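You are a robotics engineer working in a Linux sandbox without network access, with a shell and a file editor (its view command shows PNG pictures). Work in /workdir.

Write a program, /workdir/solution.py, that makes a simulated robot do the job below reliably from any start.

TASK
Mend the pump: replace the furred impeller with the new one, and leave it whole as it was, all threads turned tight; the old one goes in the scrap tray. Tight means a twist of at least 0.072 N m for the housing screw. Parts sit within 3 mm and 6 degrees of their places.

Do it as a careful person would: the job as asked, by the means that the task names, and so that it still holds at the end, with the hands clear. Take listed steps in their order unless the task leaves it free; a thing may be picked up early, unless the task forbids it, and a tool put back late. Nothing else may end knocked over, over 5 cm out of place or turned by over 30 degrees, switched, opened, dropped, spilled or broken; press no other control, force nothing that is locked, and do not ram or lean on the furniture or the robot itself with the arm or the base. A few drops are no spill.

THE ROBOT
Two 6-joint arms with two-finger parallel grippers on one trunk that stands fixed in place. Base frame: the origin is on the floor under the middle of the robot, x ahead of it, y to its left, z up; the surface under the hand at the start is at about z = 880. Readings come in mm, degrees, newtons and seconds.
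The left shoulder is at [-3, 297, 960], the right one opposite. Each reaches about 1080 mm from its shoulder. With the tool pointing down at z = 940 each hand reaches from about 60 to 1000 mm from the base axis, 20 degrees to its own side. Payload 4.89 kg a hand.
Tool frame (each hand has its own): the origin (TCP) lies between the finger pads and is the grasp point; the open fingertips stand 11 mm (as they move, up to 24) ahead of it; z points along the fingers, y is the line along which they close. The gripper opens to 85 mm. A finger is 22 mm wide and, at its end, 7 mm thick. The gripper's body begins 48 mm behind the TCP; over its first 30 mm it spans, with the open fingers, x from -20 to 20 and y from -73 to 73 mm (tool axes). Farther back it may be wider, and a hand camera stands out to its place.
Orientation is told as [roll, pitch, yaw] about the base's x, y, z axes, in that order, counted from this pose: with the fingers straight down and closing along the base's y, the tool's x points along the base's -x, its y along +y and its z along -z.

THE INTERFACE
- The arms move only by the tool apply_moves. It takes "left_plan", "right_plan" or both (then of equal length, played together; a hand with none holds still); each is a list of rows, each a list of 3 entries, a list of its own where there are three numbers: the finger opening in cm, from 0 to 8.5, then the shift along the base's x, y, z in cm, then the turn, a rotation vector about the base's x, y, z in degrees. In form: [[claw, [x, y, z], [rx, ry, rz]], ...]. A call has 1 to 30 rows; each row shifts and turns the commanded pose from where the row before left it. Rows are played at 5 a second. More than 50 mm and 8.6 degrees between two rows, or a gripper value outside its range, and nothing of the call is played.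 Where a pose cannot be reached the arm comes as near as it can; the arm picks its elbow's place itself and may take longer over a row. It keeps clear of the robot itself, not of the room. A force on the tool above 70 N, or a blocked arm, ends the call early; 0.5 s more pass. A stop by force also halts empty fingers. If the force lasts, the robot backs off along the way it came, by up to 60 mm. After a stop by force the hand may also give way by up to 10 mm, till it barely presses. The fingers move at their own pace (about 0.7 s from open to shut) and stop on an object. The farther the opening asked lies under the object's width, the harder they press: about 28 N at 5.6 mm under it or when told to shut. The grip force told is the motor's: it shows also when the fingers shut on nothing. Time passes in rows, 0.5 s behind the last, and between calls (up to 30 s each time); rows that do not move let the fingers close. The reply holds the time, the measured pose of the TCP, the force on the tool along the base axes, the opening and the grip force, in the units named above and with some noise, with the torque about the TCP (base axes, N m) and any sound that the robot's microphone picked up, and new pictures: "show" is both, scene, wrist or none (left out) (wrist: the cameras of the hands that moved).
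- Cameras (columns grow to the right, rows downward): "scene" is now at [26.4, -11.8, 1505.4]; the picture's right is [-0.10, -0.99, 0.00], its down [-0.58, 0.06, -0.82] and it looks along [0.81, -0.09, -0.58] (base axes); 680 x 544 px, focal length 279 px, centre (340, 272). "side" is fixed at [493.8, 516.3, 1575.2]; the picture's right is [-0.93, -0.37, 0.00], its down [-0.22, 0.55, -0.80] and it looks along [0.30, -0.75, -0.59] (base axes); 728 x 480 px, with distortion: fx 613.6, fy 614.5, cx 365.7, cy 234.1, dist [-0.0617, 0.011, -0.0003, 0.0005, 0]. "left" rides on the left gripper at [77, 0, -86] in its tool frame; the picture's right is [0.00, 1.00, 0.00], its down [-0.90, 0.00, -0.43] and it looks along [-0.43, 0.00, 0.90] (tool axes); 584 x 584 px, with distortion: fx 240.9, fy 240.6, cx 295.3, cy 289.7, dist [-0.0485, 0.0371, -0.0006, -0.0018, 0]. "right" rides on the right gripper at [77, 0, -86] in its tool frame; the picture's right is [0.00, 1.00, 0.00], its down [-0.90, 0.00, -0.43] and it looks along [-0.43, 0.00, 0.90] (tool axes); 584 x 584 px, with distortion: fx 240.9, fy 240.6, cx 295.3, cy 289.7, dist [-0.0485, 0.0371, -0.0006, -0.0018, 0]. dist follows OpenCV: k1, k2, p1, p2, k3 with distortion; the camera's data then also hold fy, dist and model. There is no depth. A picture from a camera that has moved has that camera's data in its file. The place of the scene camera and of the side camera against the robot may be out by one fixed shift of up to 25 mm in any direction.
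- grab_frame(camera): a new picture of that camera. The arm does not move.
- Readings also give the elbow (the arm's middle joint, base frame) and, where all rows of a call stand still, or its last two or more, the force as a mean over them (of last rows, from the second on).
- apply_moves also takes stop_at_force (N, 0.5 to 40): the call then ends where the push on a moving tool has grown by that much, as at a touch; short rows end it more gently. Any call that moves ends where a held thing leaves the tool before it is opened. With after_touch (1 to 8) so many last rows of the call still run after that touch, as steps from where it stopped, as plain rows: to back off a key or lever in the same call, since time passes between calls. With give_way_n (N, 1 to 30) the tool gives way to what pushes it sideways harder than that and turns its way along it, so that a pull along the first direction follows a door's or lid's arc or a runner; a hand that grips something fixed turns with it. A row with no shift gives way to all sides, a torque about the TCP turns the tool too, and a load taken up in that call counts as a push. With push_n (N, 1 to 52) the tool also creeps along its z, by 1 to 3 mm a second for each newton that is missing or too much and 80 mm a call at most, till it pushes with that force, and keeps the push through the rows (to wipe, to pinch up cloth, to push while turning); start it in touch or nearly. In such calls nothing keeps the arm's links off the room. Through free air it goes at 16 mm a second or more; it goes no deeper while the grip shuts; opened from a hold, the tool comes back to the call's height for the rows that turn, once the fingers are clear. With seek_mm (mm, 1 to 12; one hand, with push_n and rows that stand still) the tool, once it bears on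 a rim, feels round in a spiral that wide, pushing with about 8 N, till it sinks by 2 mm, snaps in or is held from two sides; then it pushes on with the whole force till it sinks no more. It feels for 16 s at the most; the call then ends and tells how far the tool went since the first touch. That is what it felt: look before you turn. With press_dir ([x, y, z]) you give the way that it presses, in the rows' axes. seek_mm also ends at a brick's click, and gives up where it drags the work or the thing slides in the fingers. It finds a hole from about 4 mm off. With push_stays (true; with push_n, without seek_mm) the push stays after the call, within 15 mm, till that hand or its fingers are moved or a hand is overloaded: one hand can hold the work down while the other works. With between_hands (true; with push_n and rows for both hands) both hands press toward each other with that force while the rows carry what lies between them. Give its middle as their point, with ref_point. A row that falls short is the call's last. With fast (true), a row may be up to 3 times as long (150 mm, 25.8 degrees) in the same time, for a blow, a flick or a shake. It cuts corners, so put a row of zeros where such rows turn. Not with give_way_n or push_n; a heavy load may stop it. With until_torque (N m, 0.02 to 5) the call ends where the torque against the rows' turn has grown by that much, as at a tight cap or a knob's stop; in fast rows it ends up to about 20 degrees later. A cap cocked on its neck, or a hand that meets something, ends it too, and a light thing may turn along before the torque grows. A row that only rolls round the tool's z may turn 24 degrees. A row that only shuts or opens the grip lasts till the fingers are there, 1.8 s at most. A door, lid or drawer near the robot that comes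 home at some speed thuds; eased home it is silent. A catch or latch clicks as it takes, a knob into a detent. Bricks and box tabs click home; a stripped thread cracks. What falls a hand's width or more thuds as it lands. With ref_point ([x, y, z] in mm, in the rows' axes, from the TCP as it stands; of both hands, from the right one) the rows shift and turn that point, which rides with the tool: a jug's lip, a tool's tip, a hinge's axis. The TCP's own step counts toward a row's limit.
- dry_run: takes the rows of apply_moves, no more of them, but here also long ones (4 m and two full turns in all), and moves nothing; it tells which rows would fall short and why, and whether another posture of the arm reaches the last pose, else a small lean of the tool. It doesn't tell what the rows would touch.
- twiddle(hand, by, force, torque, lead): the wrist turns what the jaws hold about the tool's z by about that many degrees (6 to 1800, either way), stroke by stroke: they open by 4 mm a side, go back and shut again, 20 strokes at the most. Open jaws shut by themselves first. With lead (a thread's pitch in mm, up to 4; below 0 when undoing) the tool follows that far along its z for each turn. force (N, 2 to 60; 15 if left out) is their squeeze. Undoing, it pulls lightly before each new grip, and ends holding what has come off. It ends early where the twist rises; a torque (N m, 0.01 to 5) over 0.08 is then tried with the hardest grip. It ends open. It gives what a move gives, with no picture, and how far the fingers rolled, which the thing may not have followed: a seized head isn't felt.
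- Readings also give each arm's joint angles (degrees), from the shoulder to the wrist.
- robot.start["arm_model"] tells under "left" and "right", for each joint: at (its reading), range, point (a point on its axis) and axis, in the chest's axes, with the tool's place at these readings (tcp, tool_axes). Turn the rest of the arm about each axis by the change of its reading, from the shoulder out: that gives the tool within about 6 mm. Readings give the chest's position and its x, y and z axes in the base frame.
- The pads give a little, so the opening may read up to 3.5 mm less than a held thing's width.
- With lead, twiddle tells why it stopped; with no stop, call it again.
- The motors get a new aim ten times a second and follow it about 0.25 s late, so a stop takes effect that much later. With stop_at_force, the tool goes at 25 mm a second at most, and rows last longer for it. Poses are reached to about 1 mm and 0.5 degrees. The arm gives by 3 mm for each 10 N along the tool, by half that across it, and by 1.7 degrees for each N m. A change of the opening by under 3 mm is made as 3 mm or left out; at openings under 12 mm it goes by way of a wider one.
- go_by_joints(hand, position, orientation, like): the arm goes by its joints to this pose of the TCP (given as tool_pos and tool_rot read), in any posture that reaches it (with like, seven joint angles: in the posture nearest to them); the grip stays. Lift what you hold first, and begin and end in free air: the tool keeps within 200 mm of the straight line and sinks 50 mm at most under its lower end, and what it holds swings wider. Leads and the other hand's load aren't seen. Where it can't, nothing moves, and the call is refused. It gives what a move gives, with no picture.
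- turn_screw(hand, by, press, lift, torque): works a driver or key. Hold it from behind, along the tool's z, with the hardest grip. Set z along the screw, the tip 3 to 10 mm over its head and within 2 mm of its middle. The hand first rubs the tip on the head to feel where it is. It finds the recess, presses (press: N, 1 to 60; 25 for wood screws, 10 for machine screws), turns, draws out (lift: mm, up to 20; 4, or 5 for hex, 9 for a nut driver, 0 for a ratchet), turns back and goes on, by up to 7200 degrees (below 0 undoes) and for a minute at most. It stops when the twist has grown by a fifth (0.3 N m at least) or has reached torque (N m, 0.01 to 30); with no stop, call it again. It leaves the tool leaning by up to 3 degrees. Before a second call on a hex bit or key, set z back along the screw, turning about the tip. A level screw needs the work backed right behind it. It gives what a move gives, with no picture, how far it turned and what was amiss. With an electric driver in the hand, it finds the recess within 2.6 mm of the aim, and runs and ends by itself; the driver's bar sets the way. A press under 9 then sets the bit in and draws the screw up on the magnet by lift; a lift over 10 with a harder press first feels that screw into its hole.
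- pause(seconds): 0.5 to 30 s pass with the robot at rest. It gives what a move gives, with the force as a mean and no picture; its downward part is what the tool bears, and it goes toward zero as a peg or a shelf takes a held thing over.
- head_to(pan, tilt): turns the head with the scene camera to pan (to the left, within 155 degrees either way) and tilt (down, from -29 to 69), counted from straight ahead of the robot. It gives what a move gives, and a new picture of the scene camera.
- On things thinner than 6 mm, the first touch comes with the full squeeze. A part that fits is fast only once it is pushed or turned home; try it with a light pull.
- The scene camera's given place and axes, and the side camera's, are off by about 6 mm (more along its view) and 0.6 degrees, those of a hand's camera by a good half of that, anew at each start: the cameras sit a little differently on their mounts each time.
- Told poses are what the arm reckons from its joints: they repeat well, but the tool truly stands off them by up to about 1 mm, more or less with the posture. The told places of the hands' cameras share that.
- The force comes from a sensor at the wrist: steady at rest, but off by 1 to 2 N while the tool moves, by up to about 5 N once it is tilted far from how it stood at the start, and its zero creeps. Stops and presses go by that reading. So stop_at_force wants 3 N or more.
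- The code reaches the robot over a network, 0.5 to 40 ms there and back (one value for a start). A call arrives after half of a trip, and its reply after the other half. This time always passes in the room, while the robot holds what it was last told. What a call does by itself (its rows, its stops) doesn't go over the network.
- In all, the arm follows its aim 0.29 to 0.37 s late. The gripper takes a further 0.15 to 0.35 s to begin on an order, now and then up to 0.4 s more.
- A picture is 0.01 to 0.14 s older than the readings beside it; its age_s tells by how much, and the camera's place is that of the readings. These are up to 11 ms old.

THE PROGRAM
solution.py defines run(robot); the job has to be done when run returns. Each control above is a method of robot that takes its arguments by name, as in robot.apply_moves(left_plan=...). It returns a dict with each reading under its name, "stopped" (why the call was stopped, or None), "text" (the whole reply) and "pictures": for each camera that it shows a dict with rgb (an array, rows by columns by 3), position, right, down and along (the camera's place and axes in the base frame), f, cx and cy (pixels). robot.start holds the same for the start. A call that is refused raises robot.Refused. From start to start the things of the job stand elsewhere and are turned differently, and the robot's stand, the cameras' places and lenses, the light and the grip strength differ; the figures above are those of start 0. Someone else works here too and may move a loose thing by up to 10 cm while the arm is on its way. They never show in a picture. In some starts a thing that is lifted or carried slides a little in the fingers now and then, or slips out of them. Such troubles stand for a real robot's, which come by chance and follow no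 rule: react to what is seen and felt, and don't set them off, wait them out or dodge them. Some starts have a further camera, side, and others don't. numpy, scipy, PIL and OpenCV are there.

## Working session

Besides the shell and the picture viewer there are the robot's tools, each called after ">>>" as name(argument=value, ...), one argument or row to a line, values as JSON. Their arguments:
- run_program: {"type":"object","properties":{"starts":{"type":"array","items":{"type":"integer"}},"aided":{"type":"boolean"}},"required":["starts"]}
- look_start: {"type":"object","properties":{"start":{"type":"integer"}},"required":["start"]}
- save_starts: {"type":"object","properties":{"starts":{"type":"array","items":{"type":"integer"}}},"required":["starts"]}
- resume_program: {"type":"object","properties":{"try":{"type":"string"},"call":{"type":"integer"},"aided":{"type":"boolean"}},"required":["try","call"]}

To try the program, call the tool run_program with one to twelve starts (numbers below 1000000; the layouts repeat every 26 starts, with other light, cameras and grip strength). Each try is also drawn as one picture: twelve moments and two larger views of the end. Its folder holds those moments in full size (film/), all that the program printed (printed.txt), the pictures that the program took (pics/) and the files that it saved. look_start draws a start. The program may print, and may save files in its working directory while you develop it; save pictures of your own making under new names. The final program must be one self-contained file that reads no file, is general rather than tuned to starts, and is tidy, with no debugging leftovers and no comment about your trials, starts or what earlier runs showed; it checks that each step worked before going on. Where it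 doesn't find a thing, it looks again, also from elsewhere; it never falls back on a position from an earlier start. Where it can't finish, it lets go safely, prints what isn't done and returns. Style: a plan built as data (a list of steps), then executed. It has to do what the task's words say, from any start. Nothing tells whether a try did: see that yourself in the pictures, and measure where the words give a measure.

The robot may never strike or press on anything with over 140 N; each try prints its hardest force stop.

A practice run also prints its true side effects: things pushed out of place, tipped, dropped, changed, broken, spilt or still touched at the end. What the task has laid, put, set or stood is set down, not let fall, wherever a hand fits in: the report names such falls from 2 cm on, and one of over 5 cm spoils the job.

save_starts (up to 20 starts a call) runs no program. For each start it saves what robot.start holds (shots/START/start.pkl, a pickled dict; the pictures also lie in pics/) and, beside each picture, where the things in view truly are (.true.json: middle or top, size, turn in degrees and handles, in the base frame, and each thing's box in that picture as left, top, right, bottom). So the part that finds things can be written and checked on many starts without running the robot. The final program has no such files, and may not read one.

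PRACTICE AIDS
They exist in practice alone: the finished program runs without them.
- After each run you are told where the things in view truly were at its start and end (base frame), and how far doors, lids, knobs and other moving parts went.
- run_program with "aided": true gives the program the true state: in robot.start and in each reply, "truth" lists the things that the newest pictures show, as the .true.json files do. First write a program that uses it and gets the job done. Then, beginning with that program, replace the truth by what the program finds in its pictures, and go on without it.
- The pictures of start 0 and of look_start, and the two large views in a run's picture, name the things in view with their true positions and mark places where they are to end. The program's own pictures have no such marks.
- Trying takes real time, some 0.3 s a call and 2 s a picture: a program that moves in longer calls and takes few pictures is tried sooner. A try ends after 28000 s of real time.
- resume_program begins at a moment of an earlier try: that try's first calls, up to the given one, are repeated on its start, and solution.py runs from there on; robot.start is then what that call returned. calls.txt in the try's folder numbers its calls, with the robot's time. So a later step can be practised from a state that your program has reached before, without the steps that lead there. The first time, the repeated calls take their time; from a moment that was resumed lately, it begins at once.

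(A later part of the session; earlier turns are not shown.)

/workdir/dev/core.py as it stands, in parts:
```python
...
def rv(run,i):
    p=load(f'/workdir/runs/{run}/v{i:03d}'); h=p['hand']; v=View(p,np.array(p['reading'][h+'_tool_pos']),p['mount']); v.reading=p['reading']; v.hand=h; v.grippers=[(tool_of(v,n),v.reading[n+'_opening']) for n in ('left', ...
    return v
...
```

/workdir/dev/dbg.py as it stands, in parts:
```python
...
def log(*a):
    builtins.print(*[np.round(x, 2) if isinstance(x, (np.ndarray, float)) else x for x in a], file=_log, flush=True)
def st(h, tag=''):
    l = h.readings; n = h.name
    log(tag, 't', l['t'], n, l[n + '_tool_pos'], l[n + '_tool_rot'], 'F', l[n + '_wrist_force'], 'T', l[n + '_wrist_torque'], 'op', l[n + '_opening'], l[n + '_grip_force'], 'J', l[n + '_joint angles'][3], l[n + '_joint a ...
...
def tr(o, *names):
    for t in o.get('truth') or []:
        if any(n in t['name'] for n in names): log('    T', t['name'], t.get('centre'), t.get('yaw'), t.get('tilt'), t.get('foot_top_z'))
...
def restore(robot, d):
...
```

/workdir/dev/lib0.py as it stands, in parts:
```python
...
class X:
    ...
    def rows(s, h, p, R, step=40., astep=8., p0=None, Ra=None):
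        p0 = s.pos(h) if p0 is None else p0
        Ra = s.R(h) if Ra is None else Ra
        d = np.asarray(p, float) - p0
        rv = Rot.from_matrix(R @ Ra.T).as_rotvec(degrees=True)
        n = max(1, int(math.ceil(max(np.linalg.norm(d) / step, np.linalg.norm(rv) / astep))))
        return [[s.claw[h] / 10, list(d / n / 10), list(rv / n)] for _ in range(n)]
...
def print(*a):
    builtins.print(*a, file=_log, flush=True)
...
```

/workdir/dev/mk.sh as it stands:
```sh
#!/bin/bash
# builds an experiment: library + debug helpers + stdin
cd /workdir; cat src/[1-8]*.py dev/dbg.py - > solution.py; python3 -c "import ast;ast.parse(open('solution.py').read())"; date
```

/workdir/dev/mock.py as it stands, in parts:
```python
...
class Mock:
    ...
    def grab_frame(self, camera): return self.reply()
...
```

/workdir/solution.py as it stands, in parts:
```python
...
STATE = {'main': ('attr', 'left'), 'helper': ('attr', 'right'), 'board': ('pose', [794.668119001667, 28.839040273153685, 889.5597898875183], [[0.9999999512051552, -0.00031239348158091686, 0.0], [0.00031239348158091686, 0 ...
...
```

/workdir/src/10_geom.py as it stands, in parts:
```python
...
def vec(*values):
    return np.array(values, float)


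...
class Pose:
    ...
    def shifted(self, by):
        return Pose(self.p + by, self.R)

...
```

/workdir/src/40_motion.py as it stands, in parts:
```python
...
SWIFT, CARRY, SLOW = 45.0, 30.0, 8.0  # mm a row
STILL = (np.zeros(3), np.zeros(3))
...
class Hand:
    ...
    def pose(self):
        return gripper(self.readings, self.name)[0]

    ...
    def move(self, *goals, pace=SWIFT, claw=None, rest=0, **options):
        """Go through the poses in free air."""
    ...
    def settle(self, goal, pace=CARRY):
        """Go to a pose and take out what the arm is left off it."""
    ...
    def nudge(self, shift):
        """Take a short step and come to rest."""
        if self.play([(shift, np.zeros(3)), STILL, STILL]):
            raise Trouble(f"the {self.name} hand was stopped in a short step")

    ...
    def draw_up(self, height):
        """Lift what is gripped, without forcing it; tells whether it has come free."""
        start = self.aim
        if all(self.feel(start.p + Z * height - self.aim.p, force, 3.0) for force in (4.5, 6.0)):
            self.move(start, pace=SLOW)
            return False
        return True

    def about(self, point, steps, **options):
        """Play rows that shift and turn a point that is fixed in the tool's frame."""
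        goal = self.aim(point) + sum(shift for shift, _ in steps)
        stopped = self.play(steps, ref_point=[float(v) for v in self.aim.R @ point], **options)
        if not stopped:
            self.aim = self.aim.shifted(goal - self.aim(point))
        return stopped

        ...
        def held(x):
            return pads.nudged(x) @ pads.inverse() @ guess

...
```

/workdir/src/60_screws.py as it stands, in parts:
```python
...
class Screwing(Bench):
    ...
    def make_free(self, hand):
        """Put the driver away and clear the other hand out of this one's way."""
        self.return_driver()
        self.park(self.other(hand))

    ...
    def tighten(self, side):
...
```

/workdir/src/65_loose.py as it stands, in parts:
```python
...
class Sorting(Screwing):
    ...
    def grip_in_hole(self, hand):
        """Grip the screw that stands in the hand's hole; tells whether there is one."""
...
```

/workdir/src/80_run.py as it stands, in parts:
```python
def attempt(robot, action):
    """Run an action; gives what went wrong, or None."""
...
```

```bash
cd /workdir && cat dev/t76.py; cat dev/core.py
```

```text
import sys; sys.path.insert(0,'/workdir/dev')
from core import *
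# usage: RUN x y z half i j k : zoom round a base point
run=sys.argv[1]; p=vec(*map(float,sys.argv[2:5])); half=float(sys.argv[5])
ims=[]
for i in sys.argv[6:]:
    v=rv(run,int(i)); c=v.pixels(p); d=norm(v.pose.p-p); h=int(half*241/d*1.15)
    M=np.array([[240/h,0,240-c[0]*240/h],[0,240/h,240-c[1]*240/h]])
    im=cv2.warpAffine(v.rgb,M,(480,480),flags=cv2.INTER_CUBIC); cv2.putText(im,i,(5,20),0,.7,(255,0,0),2); ims.append(im)
while len(ims)%4: ims.append(ims[0]*0)
cv2.imwrite('/tmp/a.png',np.vstack([np.hstack(ims[k:k+4]) for k in range(0,len(ims),4)])[...,::-1])
import glob, pickle, os
from PIL import Image, ImageDraw
for _f in sorted(glob.glob('/workdir/src/*.py')): exec(compile(open(_f).read(), _f, 'exec'))
from cam import zoom, mont
def load(p): return pickle.load(open(p if p.endswith('.pkl') else p+'.pkl','rb'))
def overlay(view, items, k=3, box=None, reach=1.5):
    """items: (shape, pose)"""
    allp=[]; data=[]
    for shape,pose in items:
        seen=view.pose.inverse()@pose; s=view.past_grippers(shape,pose)(seen.inverse().p)
        px,n=in_picture(view,seen,s); g,_,f=find_edges(view,seen,s,reach); data.append((px,g,f)); allp.append(px[view.inside(px)])
    if box is None:
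        a=np.vstack(allp); lo=np.maximum(a.min(0)-12,0).astype(int); hi=np.minimum(a.max(0)+12,view.rgb.shape[1::-1]).astype(int); box=(*lo,*hi)
    if k>20: k=max(1,int(k/max(box[2]-box[0],box[3]-box[1])))
    im=np.array(zoom(view.rgb,box,k,0))
    for px,g,f in data:
        for a,b,c in zip(px,g,f):
            q=np.int32((a-box[:2]+.5)*k*16)
            cv2.circle(im,tuple(q),20,(0,255,0) if c and norm(a-b)<.8 else (255,0,255),-1,cv2.LINE_AA,4)
    return im
def hv(path,h,mount=np.zeros(6)):
    p=load(path); return View(p,np.array(p['reading'][h+'_tool_pos']),mount)
def sv(s,h,mount=np.zeros(6)):
    d=load(f'/workdir/shots/{s}/start'); return View(d['pictures'][h],np.array(d[h+'_tool_pos']) if h in('left','right') else None,mount)
def rv(run,i):
    p=load(f'/workdir/runs/{run}/v{i:03d}'); h=p['hand']; v=View(p,np.array(p['reading'][h+'_tool_pos']),p['mount']); v.reading=p['reading']; v.hand=h; v.grippers=[(tool_of(v,n),v.reading[n+'_opening']) for n in ('left','right')]
    return v
def tool_of(v,h):
    r=v.reading; return Pose(r[h+'_tool_pos'],Rotation.from_euler('xyz',r[h+'_tool_rot'],degrees=True).as_matrix()@DOWN)
np.set_printoptions(suppress=True,linewidth=200)
def log(*a): print(*[np.round(x, 2) if isinstance(x, (np.ndarray, float)) else x for x in a])
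```

```bash
cd /workdir && python3 dev/t76.py 048_start200 795 80 970 28 4 8 && cp /tmp/a.png /tmp/a1.png && python3 dev/t76.py 048_start200 795 -20 970 28 6 12 30 && python3 -c "
import cv2,numpy as np
a=cv2.imread('/tmp/a1.png')[:,:960]; b=cv2.imread('/tmp/a.png')[:,:1440]
cv2.imwrite('/tmp/b.png',np.vstack([np.hstack([a,a[:,:480]*0]),b]))"; sed -n 255,300p runs/038_start115/log.txt | cut -c1-170; tail -3 runs/038_start115/printed.txt
```

```text
L 71 1.0 [-0.7 -0.9  8.9] [ 0.  -0.2  9.4] [0.  0.1 4.1] [ 1.  -0.8 -1.5] [-1.3 -1.9 -1.3]  [([846.0, -167.0, 963.0], 21, 161.0)] 
  pic 37 right
  pic 38 right
    T pump housing [836.0, -120.0, 998.0] -89.0 0 [956.0, 1040.0]
    T housing screw [845.0, -72.0, 962.0] -163.0 0 [954.0, 970.0]
    T housing screw [846.0, -166.0, 963.0] 161.0 22 [953.0, 973.0]
Done: the pump has its new impeller and both screws are tight.
```

View /tmp/b.png

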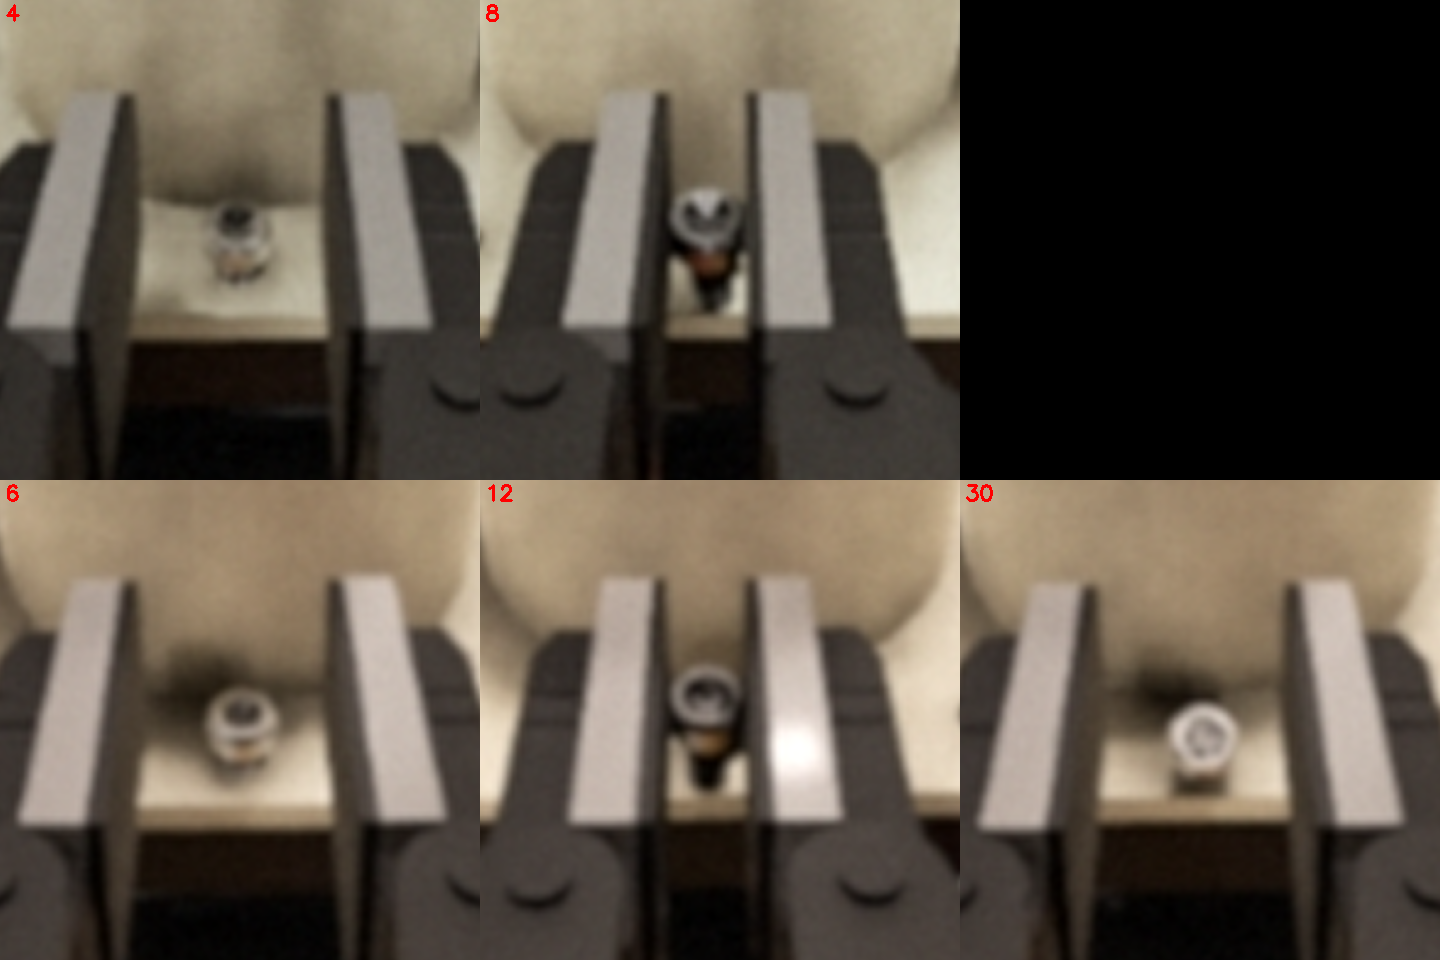

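```bash
cd /workdir && wc -l runs/038_start115/log.txt; sed -n '250,262p' runs/038_start115/log.txt | cut -c1-200; sed -n '276,330p' runs/038_start113/log.txt | cut -c1-200; cat runs/038_start113/printed.txt | tail -5
```

```text
260 runs/038_start115/log.txt
L 66 0.9 [-0.1 -0.2  8.8] [-0.1 -0.2  8.8] [ 0.  -0.3  3.8] [-0.1 -0.2 -0.8] [-0.4 -0.2 -0.6]   
L 67 0.9 [ 0.2 -0.3  8.7] [ 0.  -0.3  9.1] [-0.3 -0.3  4.4] [ 0.  -0.4 -1. ] [ 0.1 -0.9 -1.2]   
L 68 0.9 [-0.8 -0.3  8.6] [-0.2 -0.4  9.4] [ 0.  -0.6  4. ] [ 1.5 -1.1 -1.3] [-1.2 -0.3 -1.1]   
L 69 1.0 [ 0.  -0.5  8.9] [-0.4  0.2  8.9] [ 0.  -0.4  4.3] [ 0.3 -0.8 -1.4] [ 1.7 -2.  -0.7]   
L 70 1.0 [-0.2  0.   8.2] [-0.1 -1.   8.9] [ 0.2 -0.8  4.4] [-0.2 -1.2 -1.7] [-0.4 -0.5 -1.5] [963.0, 964.0]  
L 71 1.0 [-0.7 -0.9  8.9] [ 0.  -0.2  9.4] [0.  0.1 4.1] [ 1.  -0.8 -1.5] [-1.3 -1.9 -1.3]  [([846.0, -167.0, 963.0], 21, 161.0)] 
  pic 37 right
  pic 38 right
    T pump housing [836.0, -120.0, 998.0] -89.0 0 [956.0, 1040.0]
    T housing screw [845.0, -72.0, 962.0] -163.0 0 [954.0, 970.0]
    T housing screw [846.0, -166.0, 963.0] 161.0 22 [953.0, 973.0]
L 96 1.7 [-0.1  0.3  8.4] [-0.7 -0.6  8.7] [-0.5 -0.4  3.2] [-0.2 -0.2 -1.1] [ 0.2 -0.2 -1.1]   
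L 97 1.7 [-0.8 -0.4  8.4] [0.1 0.3 8.5] [0.2 0.3 3. ] [-0.2 -0.3 -1.5] [-0.3 -0.8 -1.5]  [([797.0, -67.0, 962.0], 24, 23.0), ([792.0, 30.0, 964.0], 46, 163.0)] 
EJECT 97 1 [1.66 0.52 0.  ] ([792.0, 30.0, 964.0], 46, 163.0) [796.  27.]
  pic 36 right
  pic 37 right
    T pump housing [786.0, -21.0, 998.0] -89.0 0 [956.0, 1040.0]
    T housing screw [792.0, 30.0, 964.0] 162.0 44 [954.0, 973.0]
    T housing screw [797.0, -67.0, 962.0] 20.0 26 [952.0, 971.0]
Done: the pump has its new impeller and both screws are tight.
```

```bash
cd /workdir && { echo "STATE = $(cat runs/040_start200/step6.txt)"; cat <<'EOF'
import traceback
def run(robot):
    job = restore(robot, STATE)
    for h in (job.left, job.right): h.load = None; h.aim = h.pose; h.claw = 20.0
    job.along = None; job.driver_is_home = True; job.driver.pose = job.driver_home
    orig = job.stroke
    def stroke(*a, **k):
        r = orig(*a, **k); tr(robot.grab_frame(camera='left'), 'housing screw'); return r
    job.stroke = stroke
    for name, f in [('tighten R', lambda: job.tighten(-1))]:
        log('STEP', name, 't', job.readings['t'])
        try: f()
        except Exception: log('EXC', traceback.format_exc()); attempt(robot, job.recover)
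EOF
} | dev/mk.sh
```

```text
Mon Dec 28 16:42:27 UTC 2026
```

>>> resume_program(
  try="048_start200",
  call=260,
  aided=true,
)

```text
start 200: the program ran to its end; ended at 672 s after 38 calls; force stops 1, the hardest at 70 N; side effects: drainpump driver is still touched; picture: runs/049_start200/film.png
truly, at the start (base frame, mm): new impeller middle [751.0, -79.0, 903.0], turned -169.0 degrees; pump housing middle [786.0, 30.0, 998.0], turned -90.0 degrees; housing screw middle [795.0, 78.0, 957.0], turned -90.0 degrees; housing screw middle [795.0, -18.0, 957.0], turned -90.0 degrees; drainpump scrap top [805.0, 220.0, 894.0], turned -90.0 degrees; scrap tray middle [805.0, 220.0, 904.0], turned -90.0 degrees
truly, at the end (base frame, mm): new impeller middle [751.0, -79.0, 903.0], turned -169.0 degrees; strainer middle [796.0, 30.0, 981.0], turned -90.0 degrees; pump housing middle [787.0, 30.0, 998.0], turned -90.0 degrees; housing screw middle [639.0, -71.0, 883.0], turned 80.0 degrees; drainpump scrap top [805.0, 220.0, 894.0], turned -90.0 degrees; cross screwdriver middle [783.0, -38.0, 1087.0], turned -53.0 degrees; pump motor middle [796.0, 30.0, 934.0], turned -90.0 degrees; drain pump job board middle [805.0, 30.0, 893.0], turned -90.0 degrees; scrap tray middle [805.0, 220.0, 904.0], turned -90.0 degrees; drain pump leaflet middle [1062.0, 114.0, 1013.0], turned -89.0 degrees; washed stamp middle [950.0, -310.0, 915.0], turned -90.0 degrees; ticket printer power switch middle [1104.0, -250.0, 944.0], turned to -0.0 degrees (shut 0.0, open 24.0)
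truly, parts that move: ticket printer power switch turns from 0 (shut) to 24 (open) degrees: -0 at the start, -0 to -0 on the way, -0 at the end; ticket printer print key slides from 0 (shut) to 3 (open) mm: -0 at the start, -0 to -0 on the way, -0 at the end; ticket printer lid turns from 0 (shut) to 95 (open) degrees: -0 at the start, -0 to -0 on the way, -0 at the end; tickets drawer slides from 0 (shut) to 390 (open) mm: 0 at the start, 0 to 0 on the way, 0 at the end
```

```bash
cd /workdir && grep -v "  pic " runs/049_start200/log.txt | cut -c1-200 | tail -50
```

```text
STEP tighten R t 604.2
      fit screwdriver [850.12 -44.59 906.22] 0.9 92.8 share 0.82 colour 1.0
      fit screwdriver [850.22 -44.63 905.93] 1.0 93.0 share 0.74 colour 1.0
    T cross screwdriver [851.0, -147.0, 905.0] -90.0 22 [884.0, 926.0]
grip t 621.6 right [851.1, -131.2, 914.6] [-0.1, -3.1, 90.8] F [-1.7, -0.5, -0.3] T [0.04, -0.17, 0.0] op 27.1 21.3 J 46.0 -80.8 
held right [-86.62   0.25  11.18] [117.88  -0.42  12.64] moved [-0.64 -0.42 -0.42] 0.52
closing -90.35
   STOP left 640.3 stopped in row 5 (left hand): the force on the tool changed by as much as was asked; the commanded pose now lies on the row's line, as far along as th
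grip t 643.1 left [774.5, -79.7, 1061.6] [-45.0, -0.6, -0.1] F [-0.8, 1.5, 0.4] T [0.08, -0.09, 0.08] op 29.2 22.6 J 56.3 20.5 
taken [  0.47  -0.   -48.45] [  0.8   -0.   156.05]
      in hand screwdriver jump 0.94 [-0.32  0.    0.  ] [0.94 0.   0.  ] 0.0 pad 1.14 0.55
      pump [1.19 0.66 0.  ] -0.2 0.8 tip [  0.48   0.   155.2 ]
      in hand screwdriver jump 0.5 [ 0.5 -0.  -0. ] [-0.17  0.   -0.  ] 0.0 pad 1.17 0.57
      pump [-0.04  0.16  0.  ] 0.09 0.66 tip [  0.48   0.   155.2 ]
    T housing screw [639.0, -71.0, 883.0] 80.0 78 [876.0, 891.0]
EXC Traceback (most recent call last):
  File "solution.py", line 2071, in run
    try: f()
         ~^^
  File "solution.py", line 2069, in <lambda>
    for name, f in [('tighten R', lambda: job.tighten(-1))]:
                                          ~~~~~~~~~~~^^^^
  File "solution.py", line 1576, in tighten
    stopped = self.stroke(self.rolls(STROKE, 23.5 if far else 10), until_torque=0.07)
  File "solution.py", line 2067, in stroke
    r = orig(*a, **k); tr(robot.grab_frame(camera='left'), 'housing screw'); return r
  File "solution.py", line 1509, in stroke
    self.press_tip()
    ~~~~~~~~~~~~~~^^
  File "solution.py", line 1477, in press_tip
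    raise ScrewAmiss("the screwdriver's tip has not met the screw")
<run_path>.ScrewAmiss: the screwdriver's tip has not met the screw
```

```bash
cd /workdir && cat runs/049_start200/log.txt | cut -c1-120 | head -30; tail -42 runs/049_start200/calls.txt; cat runs/049_start200/printed.txt; python3 dev/t76.py 049_start200 795 -18 966 22 1 2 3 4 5 6 7
```

```text
STEP tighten R t 604.2
  pic 1 right
      fit screwdriver [850.12 -44.59 906.22] 0.9 92.8 share 0.82 colour 1.0
  pic 2 right
      fit screwdriver [850.22 -44.63 905.93] 1.0 93.0 share 0.74 colour 1.0
    T cross screwdriver [851.0, -147.0, 905.0] -90.0 22 [884.0, 926.0]
grip t 621.6 right [851.1, -131.2, 914.6] [-0.1, -3.1, 90.8] F [-1.7, -0.5, -0.3] T [0.04, -0.17, 0.0] op 27.1 21.3 J 46
  pic 3 right
  pic 4 left
held right [-86.62   0.25  11.18] [117.88  -0.42  12.64] moved [-0.64 -0.42 -0.42] 0.52
closing -90.35
   STOP left 640.3 stopped in row 5 (left hand): the force on the tool changed by as much as was asked; the commanded po
grip t 643.1 left [774.5, -79.7, 1061.6] [-45.0, -0.6, -0.1] F [-0.8, 1.5, 0.4] T [0.08, -0.09, 0.08] op 29.2 22.6 J 56.
taken [  0.47  -0.   -48.45] [  0.8   -0.   156.05]
  pic 5 left
      in hand screwdriver jump 0.94 [-0.32  0.    0.  ] [0.94 0.   0.  ] 0.0 pad 1.14 0.55
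      pump [1.19 0.66 0.  ] -0.2 0.8 tip [  0.48   0.   155.2 ]
  pic 6 left
      in hand screwdriver jump 0.5 [ 0.5 -0.  -0. ] [-0.17  0.   -0.  ] 0.0 pad 1.17 0.57
      pump [-0.04  0.16  0.  ] 0.09 0.66 tip [  0.48   0.   155.2 ]
    T housing screw [639.0, -71.0, 883.0] 80.0 78 [876.0, 891.0]
EXC Traceback (most recent call last):
  File "solution.py", line 2071, in run
    try: f()
         ~^^
  File "solution.py", line 2069, in <lambda>
    for name, f in [('tighten R', lambda: job.tighten(-1))]:
                                          ~~~~~~~~~~~^^^^
  File "solution.py", line 1576, in tighten
    stopped = self.stroke(self.rolls(STROKE, 23.5 if far else 10), until_torque=0.07)
257 600.4 s apply_moves
258 601.8 s apply_moves
259 603.2 s apply_moves
260 603.2 s grab_frame
261 604.2 s pause
262 610.3 s apply_moves
263 612.6 s apply_moves
264 614.1 s apply_moves
265 615.3 s apply_moves
266 616.5 s apply_moves
267 619.2 s apply_moves
268 620.8 s apply_moves
269 621.6 s apply_moves
270 622.8 s apply_moves
271 624.6 s apply_moves
272 626.6 s apply_moves
273 629.6 s apply_moves
274 630.4 s apply_moves
275 631.2 s apply_moves
276 633.3 s apply_moves
277 634.5 s apply_moves
278 635.7 s apply_moves
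279 638.7 s apply_moves
280 640.3 s apply_moves
281 642.3 s apply_moves
282 643.1 s apply_moves
283 644.3 s apply_moves
284 645.9 s apply_moves
285 647.0 s apply_moves
286 650.2 s apply_moves
287 653.3 s apply_moves
288 654.3 s apply_moves
289 655.6 s apply_moves
290 658.4 s apply_moves
291 659.7 s apply_moves
292 662.1 s apply_moves
293 665.1 s apply_moves
294 666.6 s apply_moves
295 666.6 s grab_frame
296 667.8 s apply_moves
297 670.4 s apply_moves
298 671.6 s apply_movesTraceback (most recent call last):
  File "/workdir/dev/t76.py", line 7, in <module>
    v=rv(run,int(i)); c=v.pixels(p); d=norm(v.pose.p-p); h=int(half*241/d*1.15)
  File "/workdir/dev/core.py", line 26, in rv
    p=load(f'/workdir/runs/{run}/v{i:03d}'); h=p['hand']; v=View(p,np.array(p['reading'][h+'_tool_pos']),p['mount']); v.reading=p['reading']; v.hand=h; v.grippers=[(tool_of(v,n),v.reading[n+'_opening']) for n in ('left','right')]
  File "/workdir/dev/core.py", line 5, in load
    def load(p): return pickle.load(open(p if p.endswith('.pkl') else p+'.pkl','rb'))
                                    ~~~~^^^^^^^^^^^^^^^^^^^^^^^^^^^^^^^^^^^^^^^^^^^^
FileNotFoundError: [Errno 2] No such file or directory: '/workdir/runs/049_start200/v007.pkl'
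```

View /tmp/a.png

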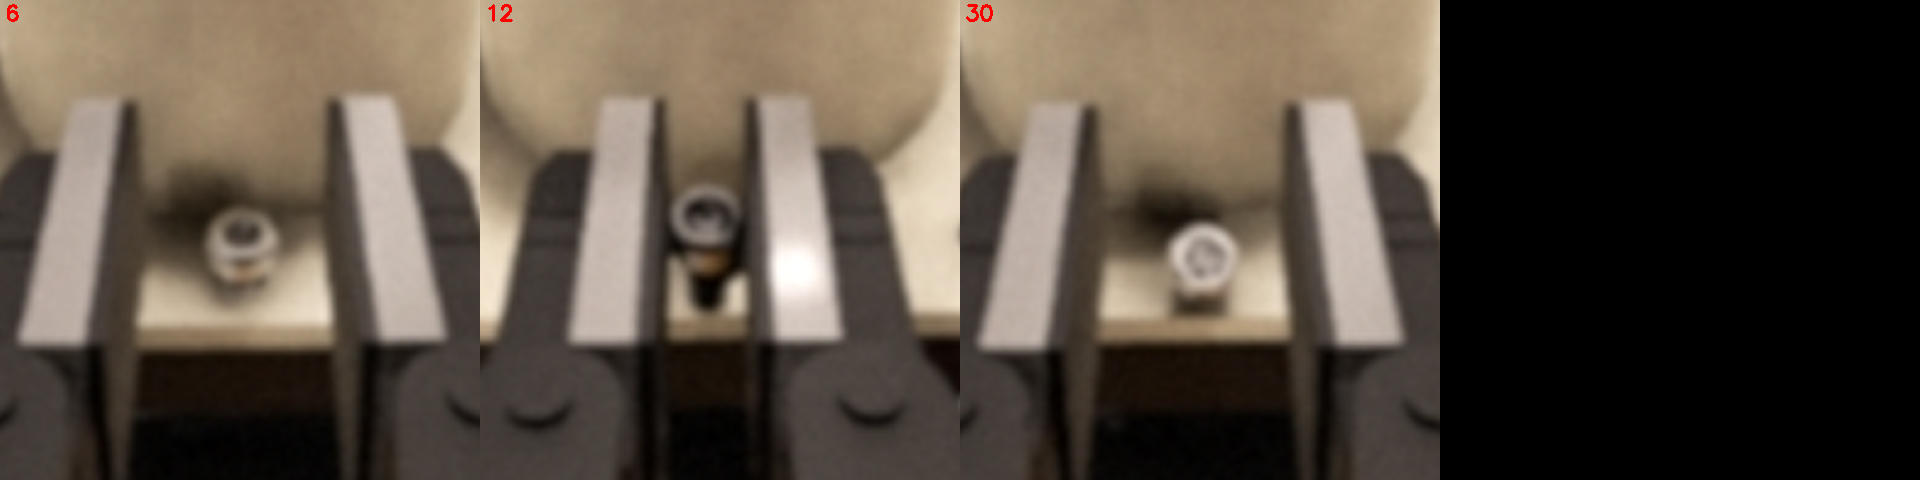

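```bash
cd /workdir && python3 dev/t76.py 049_start200 795 -18 966 22 1 4 5 6
```

```text
(no output)
```

View /tmp/a.png

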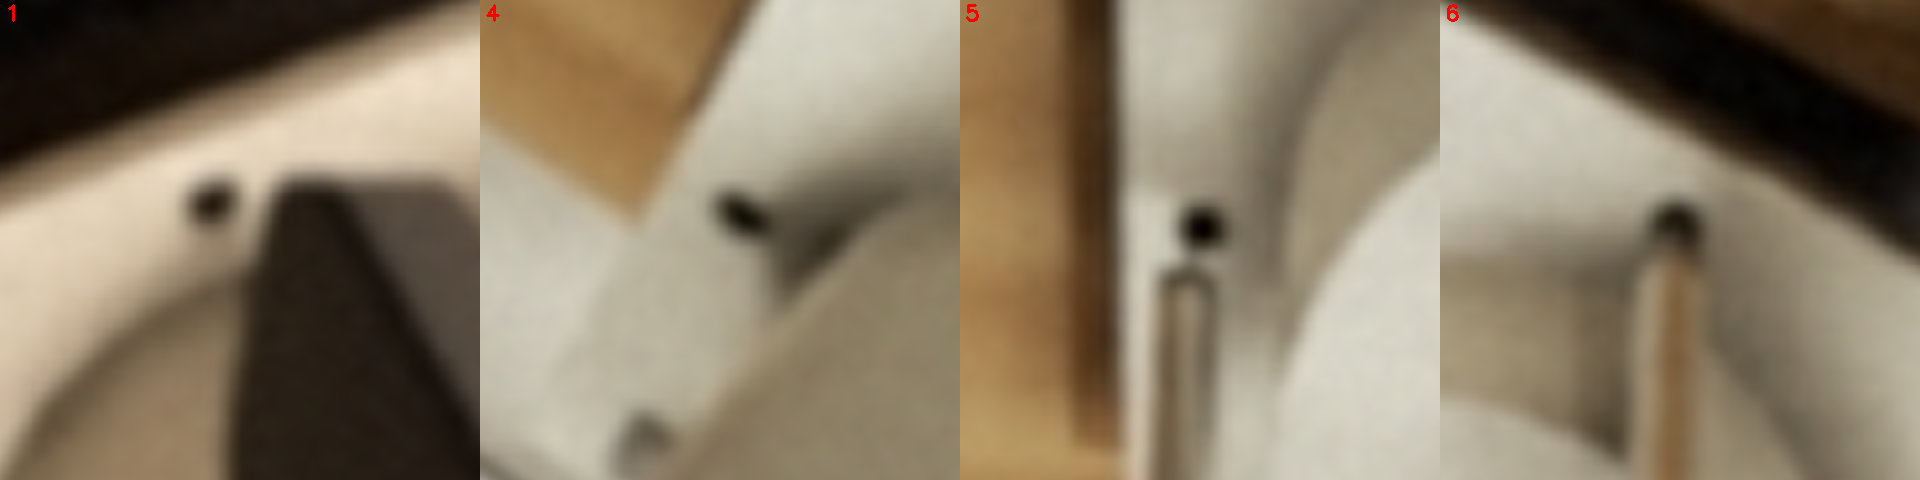

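View /workdir/runs/049_start200/film.png

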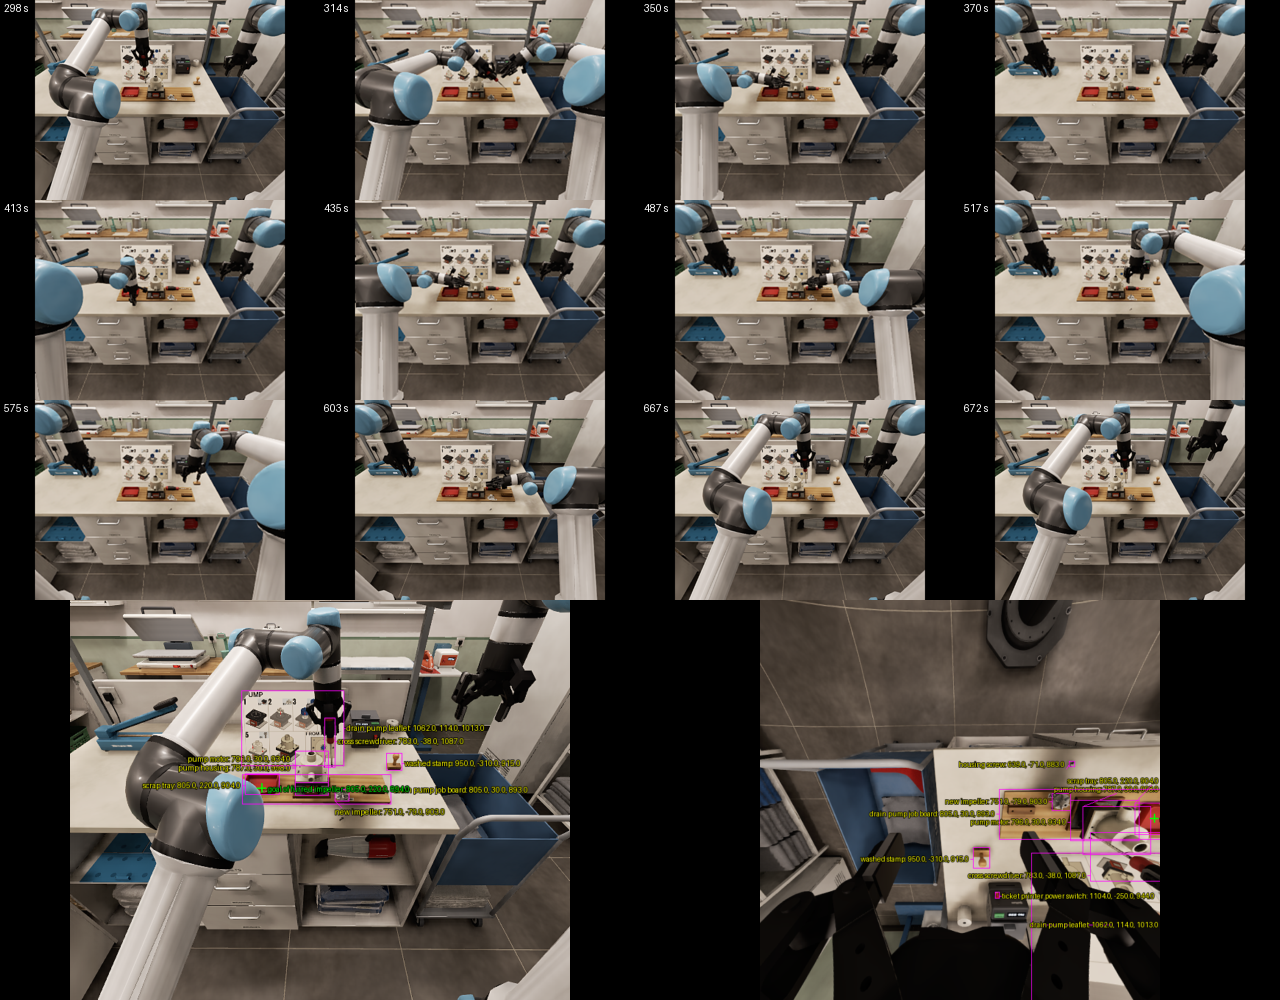

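```bash
cd /workdir && diff <(head -260 runs/048_start200/calls.txt) <(head -260 runs/049_start200/calls.txt) | head -20; python3 - <<'EOF'
import sys; sys.path.insert(0,'/workdir/dev')
from core import *
v=rv('049_start200',1)
for t in v.reading.get('truth',[]):
    if 'screw' in t['name']: print(t['name'],t.get('centre'),t.get('tilt'))
EOF
```

```text
168,202c168,202
< 168 391.2 s apply_moves
< 169 392.4 s apply_moves
< 170 395.1 s apply_moves
< 171 397.1 s apply_moves
< 172 399.7 s apply_moves
< 173 401.3 s apply_moves
< 174 404.7 s apply_moves
< 175 408.3 s apply_moves
< 176 410.9 s apply_moves
< 177 412.6 s apply_moves
< 178 413.8 s apply_moves
< 179 415.0 s apply_moves
< 180 417.2 s apply_moves
< 181 418.4 s apply_moves
< 182 419.2 s apply_moves
< 183 420.6 s apply_moves
< 184 424.8 s apply_moves
< 185 426.5 s apply_moves
< 186 427.7 s apply_moves
housing screw [796.0, 78.0, 962.0] 0
housing screw [639.0, -71.0, 883.0] 78
cross screwdriver [851.0, -147.0, 905.0] 22
```

```bash
cd /workdir && sed -n 160,172p runs/048_start200/calls.txt; echo; sed -n 160,172p runs/049_start200/calls.txt; python3 - <<'EOF'
import sys; sys.path.insert(0,'/workdir/dev')
from core import *
for i in (6,7):
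    v=rv('048_start200',i); print(v.reading['t'], v.reading['right_tool_pos'], v.reading['right_tool_rot'])
EOF
ls runs/048_start200/film runs/048_start200/pics | head -60
```

```text
160 378.4 s apply_moves
161 379.6 s apply_moves
162 380.9 s apply_moves
163 382.5 s apply_moves
164 383.7 s apply_moves
165 384.5 s apply_moves
166 386.5 s apply_moves
167 387.5 s apply_moves
168 391.2 s apply_moves
169 392.4 s apply_moves
170 395.1 s apply_moves
171 397.1 s apply_moves
172 399.7 s apply_moves

160 378.4 s apply_moves
161 379.6 s apply_moves
162 380.9 s apply_moves
163 382.5 s apply_moves
164 383.7 s apply_moves
165 384.5 s apply_moves
166 386.5 s apply_moves
167 387.5 s apply_moves
168 392.1 s apply_moves
169 393.4 s apply_moves
170 396.0 s apply_moves
171 397.6 s apply_moves
172 400.2 s apply_moves
376.8 [793.7, -52.5, 998.9] [3.3, 78.2, -87.2]
408.3 [610.0, -369.8, 1169.6] [0.1, -0.1, 0.2]
runs/048_start200/film:
00_0s.png
01_30s.png
02_81s.png
03_114s.png
04_146s.png
05_185s.png
06_233s.png
07_290s.png
08_350s.png
09_445s.png
10_531s.png
11_603s.png

runs/048_start200/pics:
148_scene.json
148_scene.png
153_left.json
153_left.png
172_right.json
172_right.png
174_left.json
174_left.png
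175_left.json
175_left.png
189_scene.json
189_scene.png
191_right.json
191_right.png
192_right.json
192_right.png
209_left.json
209_left.png
219_left.json
219_left.png
237_scene.json
237_scene.png
239_right.json
239_right.png
240_right.json
240_right.png
241_right.json
241_right.png
252_right.json
252_right.png
270_scene.json
270_scene.png
272_right.json
272_right.png
273_right.json
273_right.png
274_right.json
274_right.png
275_right.json
275_right.png
276_right.json
276_right.png
278_right.json
278_right.png
279_right.json
```

```bash
cd /workdir && { echo "STATE = $(cat runs/040_start200/step6.txt)"; cat <<'EOF'
import traceback
def scr(job, hand):
    o = job.robot.grab_frame(camera=hand.name)
    for t in o['truth']:
        if t['name'] == 'housing screw' and (t['centre'][1] - job.pump.p[1]) * hand.side > 0: log('     screw', t['centre'], t['tilt'])
def run(robot):
    job = restore(robot, STATE)
    job.driver_is_home = False
    try:
        hand = job.right
        job.make_free(hand)
        log(job.grip_in_hole(hand))
        p0 = hand.pose; st(hand, 'p0'); scr(job, hand)
        hand.draw_up(12); scr(job, hand)
        for off in [(6, 0), (0, 0), (0, .7), (0, -.7), (.7, 0), (-.7, 0), (0, 1.2), (0, -1.2), (1.2, 0), (-1.2, 0), (0, 1.7), (0, -1.7), (0, 0), (0, 2.2), (0, -2.2), (0, 0), (0, 2.8), (0, -2.8), (0, 0)]:
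            hand.settle(p0.shifted(vec(*off, 9.5)), pace=SLOW)
            f0 = hand.force; rows = []
            for _ in range(20):
                hand.nudge(-0.7 * Z)
                d = hand.pose.p - p0.p; f = hand.force - f0
                rows.append(f'{d[2]:.1f}:{f[1]:.1f},{f[2]:.1f}')
                if f[2] > 2.0: break
            log('OFF', off, d, f, ' '.join(rows)); scr(job, hand)
            hand.move(hand.aim.shifted(Z * (p0.p[2] + 9.5 - hand.aim.p[2])), pace=3.0)
    except Exception: log('EXC', traceback.format_exc()); attempt(robot, job.recover)
EOF
} | dev/mk.sh
```

```text
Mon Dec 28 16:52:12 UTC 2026
```

>>> resume_program(
  try="040_start200",
  call=118,
  aided=true,
)

```text
start 200: the program ran to its end; ended at 494 s after 162 calls; force stops 0; side effects: none; picture: runs/050_start200/film.png
truly, at the start (base frame, mm): new impeller middle [751.0, -79.0, 903.0], turned -169.0 degrees; pump housing middle [786.0, 30.0, 998.0], turned -90.0 degrees; housing screw middle [795.0, 78.0, 957.0], turned -90.0 degrees; housing screw middle [795.0, -18.0, 957.0], turned -90.0 degrees; drainpump scrap top [805.0, 220.0, 894.0], turned -90.0 degrees; scrap tray middle [805.0, 220.0, 904.0], turned -90.0 degrees
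truly, at the end (base frame, mm): new impeller middle [751.0, -85.0, 903.0], turned -169.0 degrees; pump housing middle [786.0, 25.0, 998.0], turned -90.0 degrees; housing screw middle [795.0, -24.0, 962.0], turned 119.0 degrees; drainpump scrap top [805.0, 214.0, 894.0], turned -90.0 degrees; pump motor middle [795.0, 24.0, 934.0], turned -90.0 degrees; drain pump job board middle [805.0, 23.0, 893.0], turned -90.0 degrees; cross screwdriver middle [852.0, -152.0, 905.0], turned -90.0 degrees; scrap tray middle [805.0, 214.0, 904.0], turned -90.0 degrees; drain pump leaflet middle [1062.0, 114.0, 1013.0], turned -89.0 degrees; washed stamp middle [950.0, -310.0, 915.0], turned -90.0 degrees; ticket printer power switch middle [1104.0, -250.0, 944.0], turned to -0.0 degrees (shut 0.0, open 24.0); ticket printer print key middle [1145.0, -248.0, 992.0], slid to -0.0 (shut 0.0, open 3.0); ticket printer middle [1200.0, -210.0, 935.0], turned -90.0 degrees
truly, parts that move: ticket printer power switch turns from 0 (shut) to 24 (open) degrees: -0 at the start, -0 to -0 on the way, -0 at the end; ticket printer print key slides from 0 (shut) to 3 (open) mm: -0 at the start, -0 to -0 on the way, -0 at the end; ticket printer lid turns from 0 (shut) to 95 (open) degrees: -0 at the start, -0 to -0 on the way, -0 at the end
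```

```bash
cd /workdir && grep -v "  pic " runs/050_start200/log.txt | cut -c1-260 | tail -62
```

```text
      in hand screwdriver jump 0.81 [-0.81 -0.    0.  ] [0.08 0.   0.01] 0.0 pad 0.97 0.6
closing 179.7
grip t 319.7 right [775.4, -109.6, 1036.1] [-0.1, -44.6, 90.2] F [-0.6, -2.3, -2.9] T [0.79, 0.09, -0.05] op 27.1 21.8 J 71.2 -89.4 
taken [-86.12   0.     4.99] [118.37  -0.     6.42]
roll 0.37
   STOP right 332.4 stopped in row 8 (right hand): the force on the tool changed by as much as was asked; the commanded pose now lies on the row's line, as far along as t
      fit screwdriver [850.7  -43.8  906.52] 1.1 92.8 share 0.76 colour 1.0
      pump [ 1.    0.79 -1.19] 0.64
    T housing screw [795.0, -18.0, 962.0] 127.0 0 [954.0, 970.0]
      mid [794.07 -33.75 982.9 ]
grip t 351.1 right [794.7, -36.8, 978.4] [-0.2, 77.7, -90.9] F [1.4, -4.3, -4.8] T [0.97, 0.18, 0.2] op 8.8 22.0 J 77.5 97.8 
True
p0 t 351.1 right [794.7, -36.8, 978.4] [-0.2, 77.7, -90.9] F [1.4, -4.3, -4.8] T [0.97, 0.18, 0.2] op 8.8 22.0 J 77.5 97.8 
     screw [795.0, -18.0, 962.0] 0
     screw [795.0, -18.0, 973.0] 0
OFF (6, 0) [ 5.7 -0.5  7.2] [-0.2  0.2  2.4] 9.3:0.0,0.1 8.1:0.1,-0.1 8.2:0.0,0.1 7.3:0.2,0.3 7.2:0.2,2.4
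     screw [801.0, -19.0, 969.0] 0
OFF (0, 0) [ 0.2 -0.1  0.3] [ 0.3 -0.1  3.3] 9.7:0.1,0.0 8.6:-0.2,0.0 7.7:-0.3,0.1 6.7:-0.3,0.3 6.7:0.0,0.2 5.7:0.1,0.4 4.6:-0.1,0.3 4.6:0.2,0.3 3.6:0.1,0.3 2.7:0.0,0.3 2.7:-0.4,0.3 1.6:-0.7,0.5 0.4:-0.9,-1.6 0.4:-0.3,0.3 0.3:-0.1,3.3
     screw [795.0, -18.0, 962.0] 0
OFF (0, 0.7) [0.2 0.7 0.3] [0.4 0.9 3.4] 9.0:0.3,0.4 9.0:0.4,0.6 8.0:0.5,0.8 7.0:0.9,0.8 7.1:0.9,0.7 6.0:0.7,1.1 4.8:0.9,1.1 4.0:0.8,0.7 4.1:0.9,0.6 2.9:1.0,0.3 1.9:0.7,0.7 2.0:0.8,0.7 0.4:-0.2,-1.5 0.4:-2.0,-0.5 0.3:0.9,3.4
     screw [795.0, -18.0, 962.0] 0
OFF (0, -0.7) [ 0.2 -1.4 10.5] [-1.7 -0.6  2.9] 10.4:0.2,0.2 10.5:-0.6,2.9
     screw [795.0, -20.0, 970.0] 4
OFF (0.7, 0) [ 0.9 -1.6  6.9] [-2.6 -3.7  2.3] 10.3:-0.1,-0.2 10.0:-0.4,0.7 8.8:-1.2,0.8 8.6:-1.2,0.4 7.7:-2.2,1.4 7.5:-2.1,0.9 6.9:-3.7,2.3
     screw [796.0, -22.0, 965.0] 2
OFF (-0.7, 0) [-0.4 -0.7  7.9] [ 1.2 -0.7  2.1] 9.5:0.0,-0.3 8.7:-0.4,1.1 8.7:-0.3,0.9 7.9:-0.7,2.1
     screw [795.0, -21.0, 967.0] 3
OFF (0, 1.2) [-0.1  0.   7.4] [-1.5 -3.6  2.3] 9.4:0.3,-0.5 8.9:-1.4,0.5 8.5:-1.0,0.9 8.3:-2.6,1.6 7.4:-3.6,2.3
     screw [795.0, -21.0, 966.0] 2
OFF (0, -1.2) [ 0.1 -0.8  8.9] [-0.3 -0.3  3.4] 8.9:2.0,1.4 9.0:1.7,1.6 8.9:-0.3,3.4
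     screw [795.0, -22.0, 967.0] 3
OFF (1.2, 0) [ 0.8  0.  10.1] [0.  0.2 2.3] 10.1:0.2,2.3
     screw [796.0, -21.0, 968.0] 3
OFF (-1.2, 0) [-1.1 -0.7  9.9] [1.2 0.2 2.3] 9.9:0.2,2.3
     screw [794.0, -22.0, 967.0] 3
OFF (0, 1.7) [-0.2  0.1  7.7] [-0.9 -2.7  2.3] 9.8:-0.8,0.7 9.3:-1.0,0.9 8.8:-1.2,0.6 8.5:-1.0,0.8 7.7:-2.7,2.3
     screw [795.0, -22.0, 965.0] 2
OFF (0, -1.7) [-0.2 -0.5  8.3] [-0.2  0.   3.1] 8.3:0.1,1.3 8.3:0.0,3.1
     screw [795.0, -23.0, 965.0] 2
EXC Traceback (most recent call last):
  File "solution.py", line 2075, in run
    hand.settle(p0.shifted(vec(*off, 9.5)), pace=SLOW)
    ~~~~~~~~~~~^^^^^^^^^^^^^^^^^^^^^^^^^^^^^^^^^^^^^^^
  File "solution.py", line 868, in settle
    self.move(goal, rest=2)
    ~~~~~~~~~^^^^^^^^^^^^^^
  File "solution.py", line 854, in move
    stopped = self.play(self.way(goals, pace) + [STILL] * rest, **options)
  File "solution.py", line 842, in play
    self.check_load("left the tool" in str(self.readings["stopped"]))
    ~~~~~~~~~~~~~~~^^^^^^^^^^^^^^^^^^^^^^^^^^^^^^^^^^^^^^^^^^^^^^^^^^
  File "solution.py", line 826, in check_load
    raise Trouble(f"the {lost.name} has slipped out of the {self.name} hand")
<run_path>.Trouble: the screw has slipped out of the right hand

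   STOP right 494.0 stopped in row 3 (right hand): the held thing left the tool; the commanded pose is now the measured one
```

```bash
cd /workdir && { echo "STATE = $(cat runs/040_start200/step6.txt)"; cat <<'EOF'
import traceback
def scr(job, hand):
    o = job.robot.grab_frame(camera=hand.name)
    for t in o['truth']:
        if t['name'] == 'housing screw' and (t['centre'][1] - job.pump.p[1]) * hand.side > 0: log('     screw', t['centre'], t['tilt'], t['yaw'])
def spin(hand, angle):
    n = math.ceil(abs(angle) / 6)
    hand.about(hand.held.p, [(np.zeros(3), Z * angle / n)] * n + [STILL] * 2)
def pull(hand, f0, p0, n=4):
    rows = []
    for _ in range(n):
        hand.nudge(0.7 * Z)
        f = hand.force - f0; rows.append(f'{hand.pose.p[2] - p0.p[2]:.1f}:{f[2]:.1f}')
        if f[2] < -2.0: break
    return f[2] < -2.0, ' '.join(rows)
def run(robot):
    job = restore(robot, STATE)
    job.driver_is_home = False
    try:
        hand = job.right
        job.make_free(hand)
        log(job.grip_in_hole(hand))
        p0 = hand.pose; st(hand, 'p0'); scr(job, hand)
        hand.draw_up(12); scr(job, hand)
        for off in [(0, 0), (0, .7), (0, -.7), (0, 1.3), (0, -1.3), (1.3, 0), (0, 1.9), (0, -1.9), (0, 0), (0, 2.6), (0, -2.6), (0, 0)]:
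            hand.settle(p0.shifted(vec(*off, 9.5)), pace=SLOW)
            f0 = hand.force; rows = []
            for _ in range(20):
                hand.nudge(-0.7 * Z)
                d = hand.pose.p - p0.p; f = hand.force - f0
                rows.append(f'{d[2]:.1f}:{f[1]:.1f},{f[2]:.1f}')
                if f[2] > 2.0: break
            log('OFF', off, d, f, ' '.join(rows)); scr(job, hand)
            if d[2] < 4:
                spin(hand, -18); log('   spun', hand.force - f0, hand.pose.p - p0.p); scr(job, hand)
                r = pull(hand, f0, p0); log('   pull', r)
                spin(hand, 30); log('   back', hand.force - f0, hand.pose.p - p0.p); scr(job, hand)
                r = pull(hand, f0, p0, 3); log('   pull', r)
                if r[0]: spin(hand, 12); log('   pull again', pull(hand, f0, p0, 3))
            if not hand.draw_up(p0.p[2] + 9.5 - hand.aim.p[2]): log('STUCK'); break
    except Exception: log('EXC', traceback.format_exc()); attempt(robot, job.recover)
EOF
} | dev/mk.sh
```

```text
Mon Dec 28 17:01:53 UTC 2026
```

>>> resume_program(
  try="040_start200",
  call=118,
  aided=true,
)

```text
start 200: the program ran to its end; ended at 574 s after 228 calls; force stops 0; side effects: drainpump screw1 is still touched; picture: runs/051_start200/film.png
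truly, at the start (base frame, mm): new impeller middle [751.0, -79.0, 903.0], turned -169.0 degrees; pump housing middle [786.0, 30.0, 998.0], turned -90.0 degrees; housing screw middle [795.0, 78.0, 957.0], turned -90.0 degrees; housing screw middle [795.0, -18.0, 957.0], turned -90.0 degrees; drainpump scrap top [805.0, 220.0, 894.0], turned -90.0 degrees; scrap tray middle [805.0, 220.0, 904.0], turned -90.0 degrees
truly, at the end (base frame, mm): new impeller middle [751.0, -80.0, 903.0], turned -169.0 degrees; pump housing middle [787.0, 29.0, 998.0], turned -90.0 degrees; housing screw middle [796.0, -20.0, 969.0], turned 100.0 degrees; drainpump scrap top [805.0, 219.0, 894.0], turned -90.0 degrees; pump motor middle [796.0, 29.0, 934.0], turned -90.0 degrees; drain pump job board middle [806.0, 29.0, 893.0], turned -90.0 degrees; cross screwdriver middle [852.0, -147.0, 905.0], turned -90.0 degrees; scrap tray middle [805.0, 219.0, 904.0], turned -90.0 degrees; drain pump leaflet middle [1062.0, 114.0, 1013.0], turned -89.0 degrees; washed stamp middle [950.0, -310.0, 915.0], turned -90.0 degrees; ticket printer power switch middle [1104.0, -250.0, 944.0], turned to -0.0 degrees (shut 0.0, open 24.0); ticket printer print key middle [1145.0, -248.0, 992.0], slid to -0.0 (shut 0.0, open 3.0); ticket printer middle [1200.0, -210.0, 935.0], turned -90.0 degrees
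truly, parts that move: ticket printer power switch turns from 0 (shut) to 24 (open) degrees: -0 at the start, -0 to -0 on the way, -0 at the end; ticket printer print key slides from 0 (shut) to 3 (open) mm: -0 at the start, -0 to -0 on the way, -0 at the end; ticket printer lid turns from 0 (shut) to 95 (open) degrees: -0 at the start, -0 to -0 on the way, -0 at the end
```

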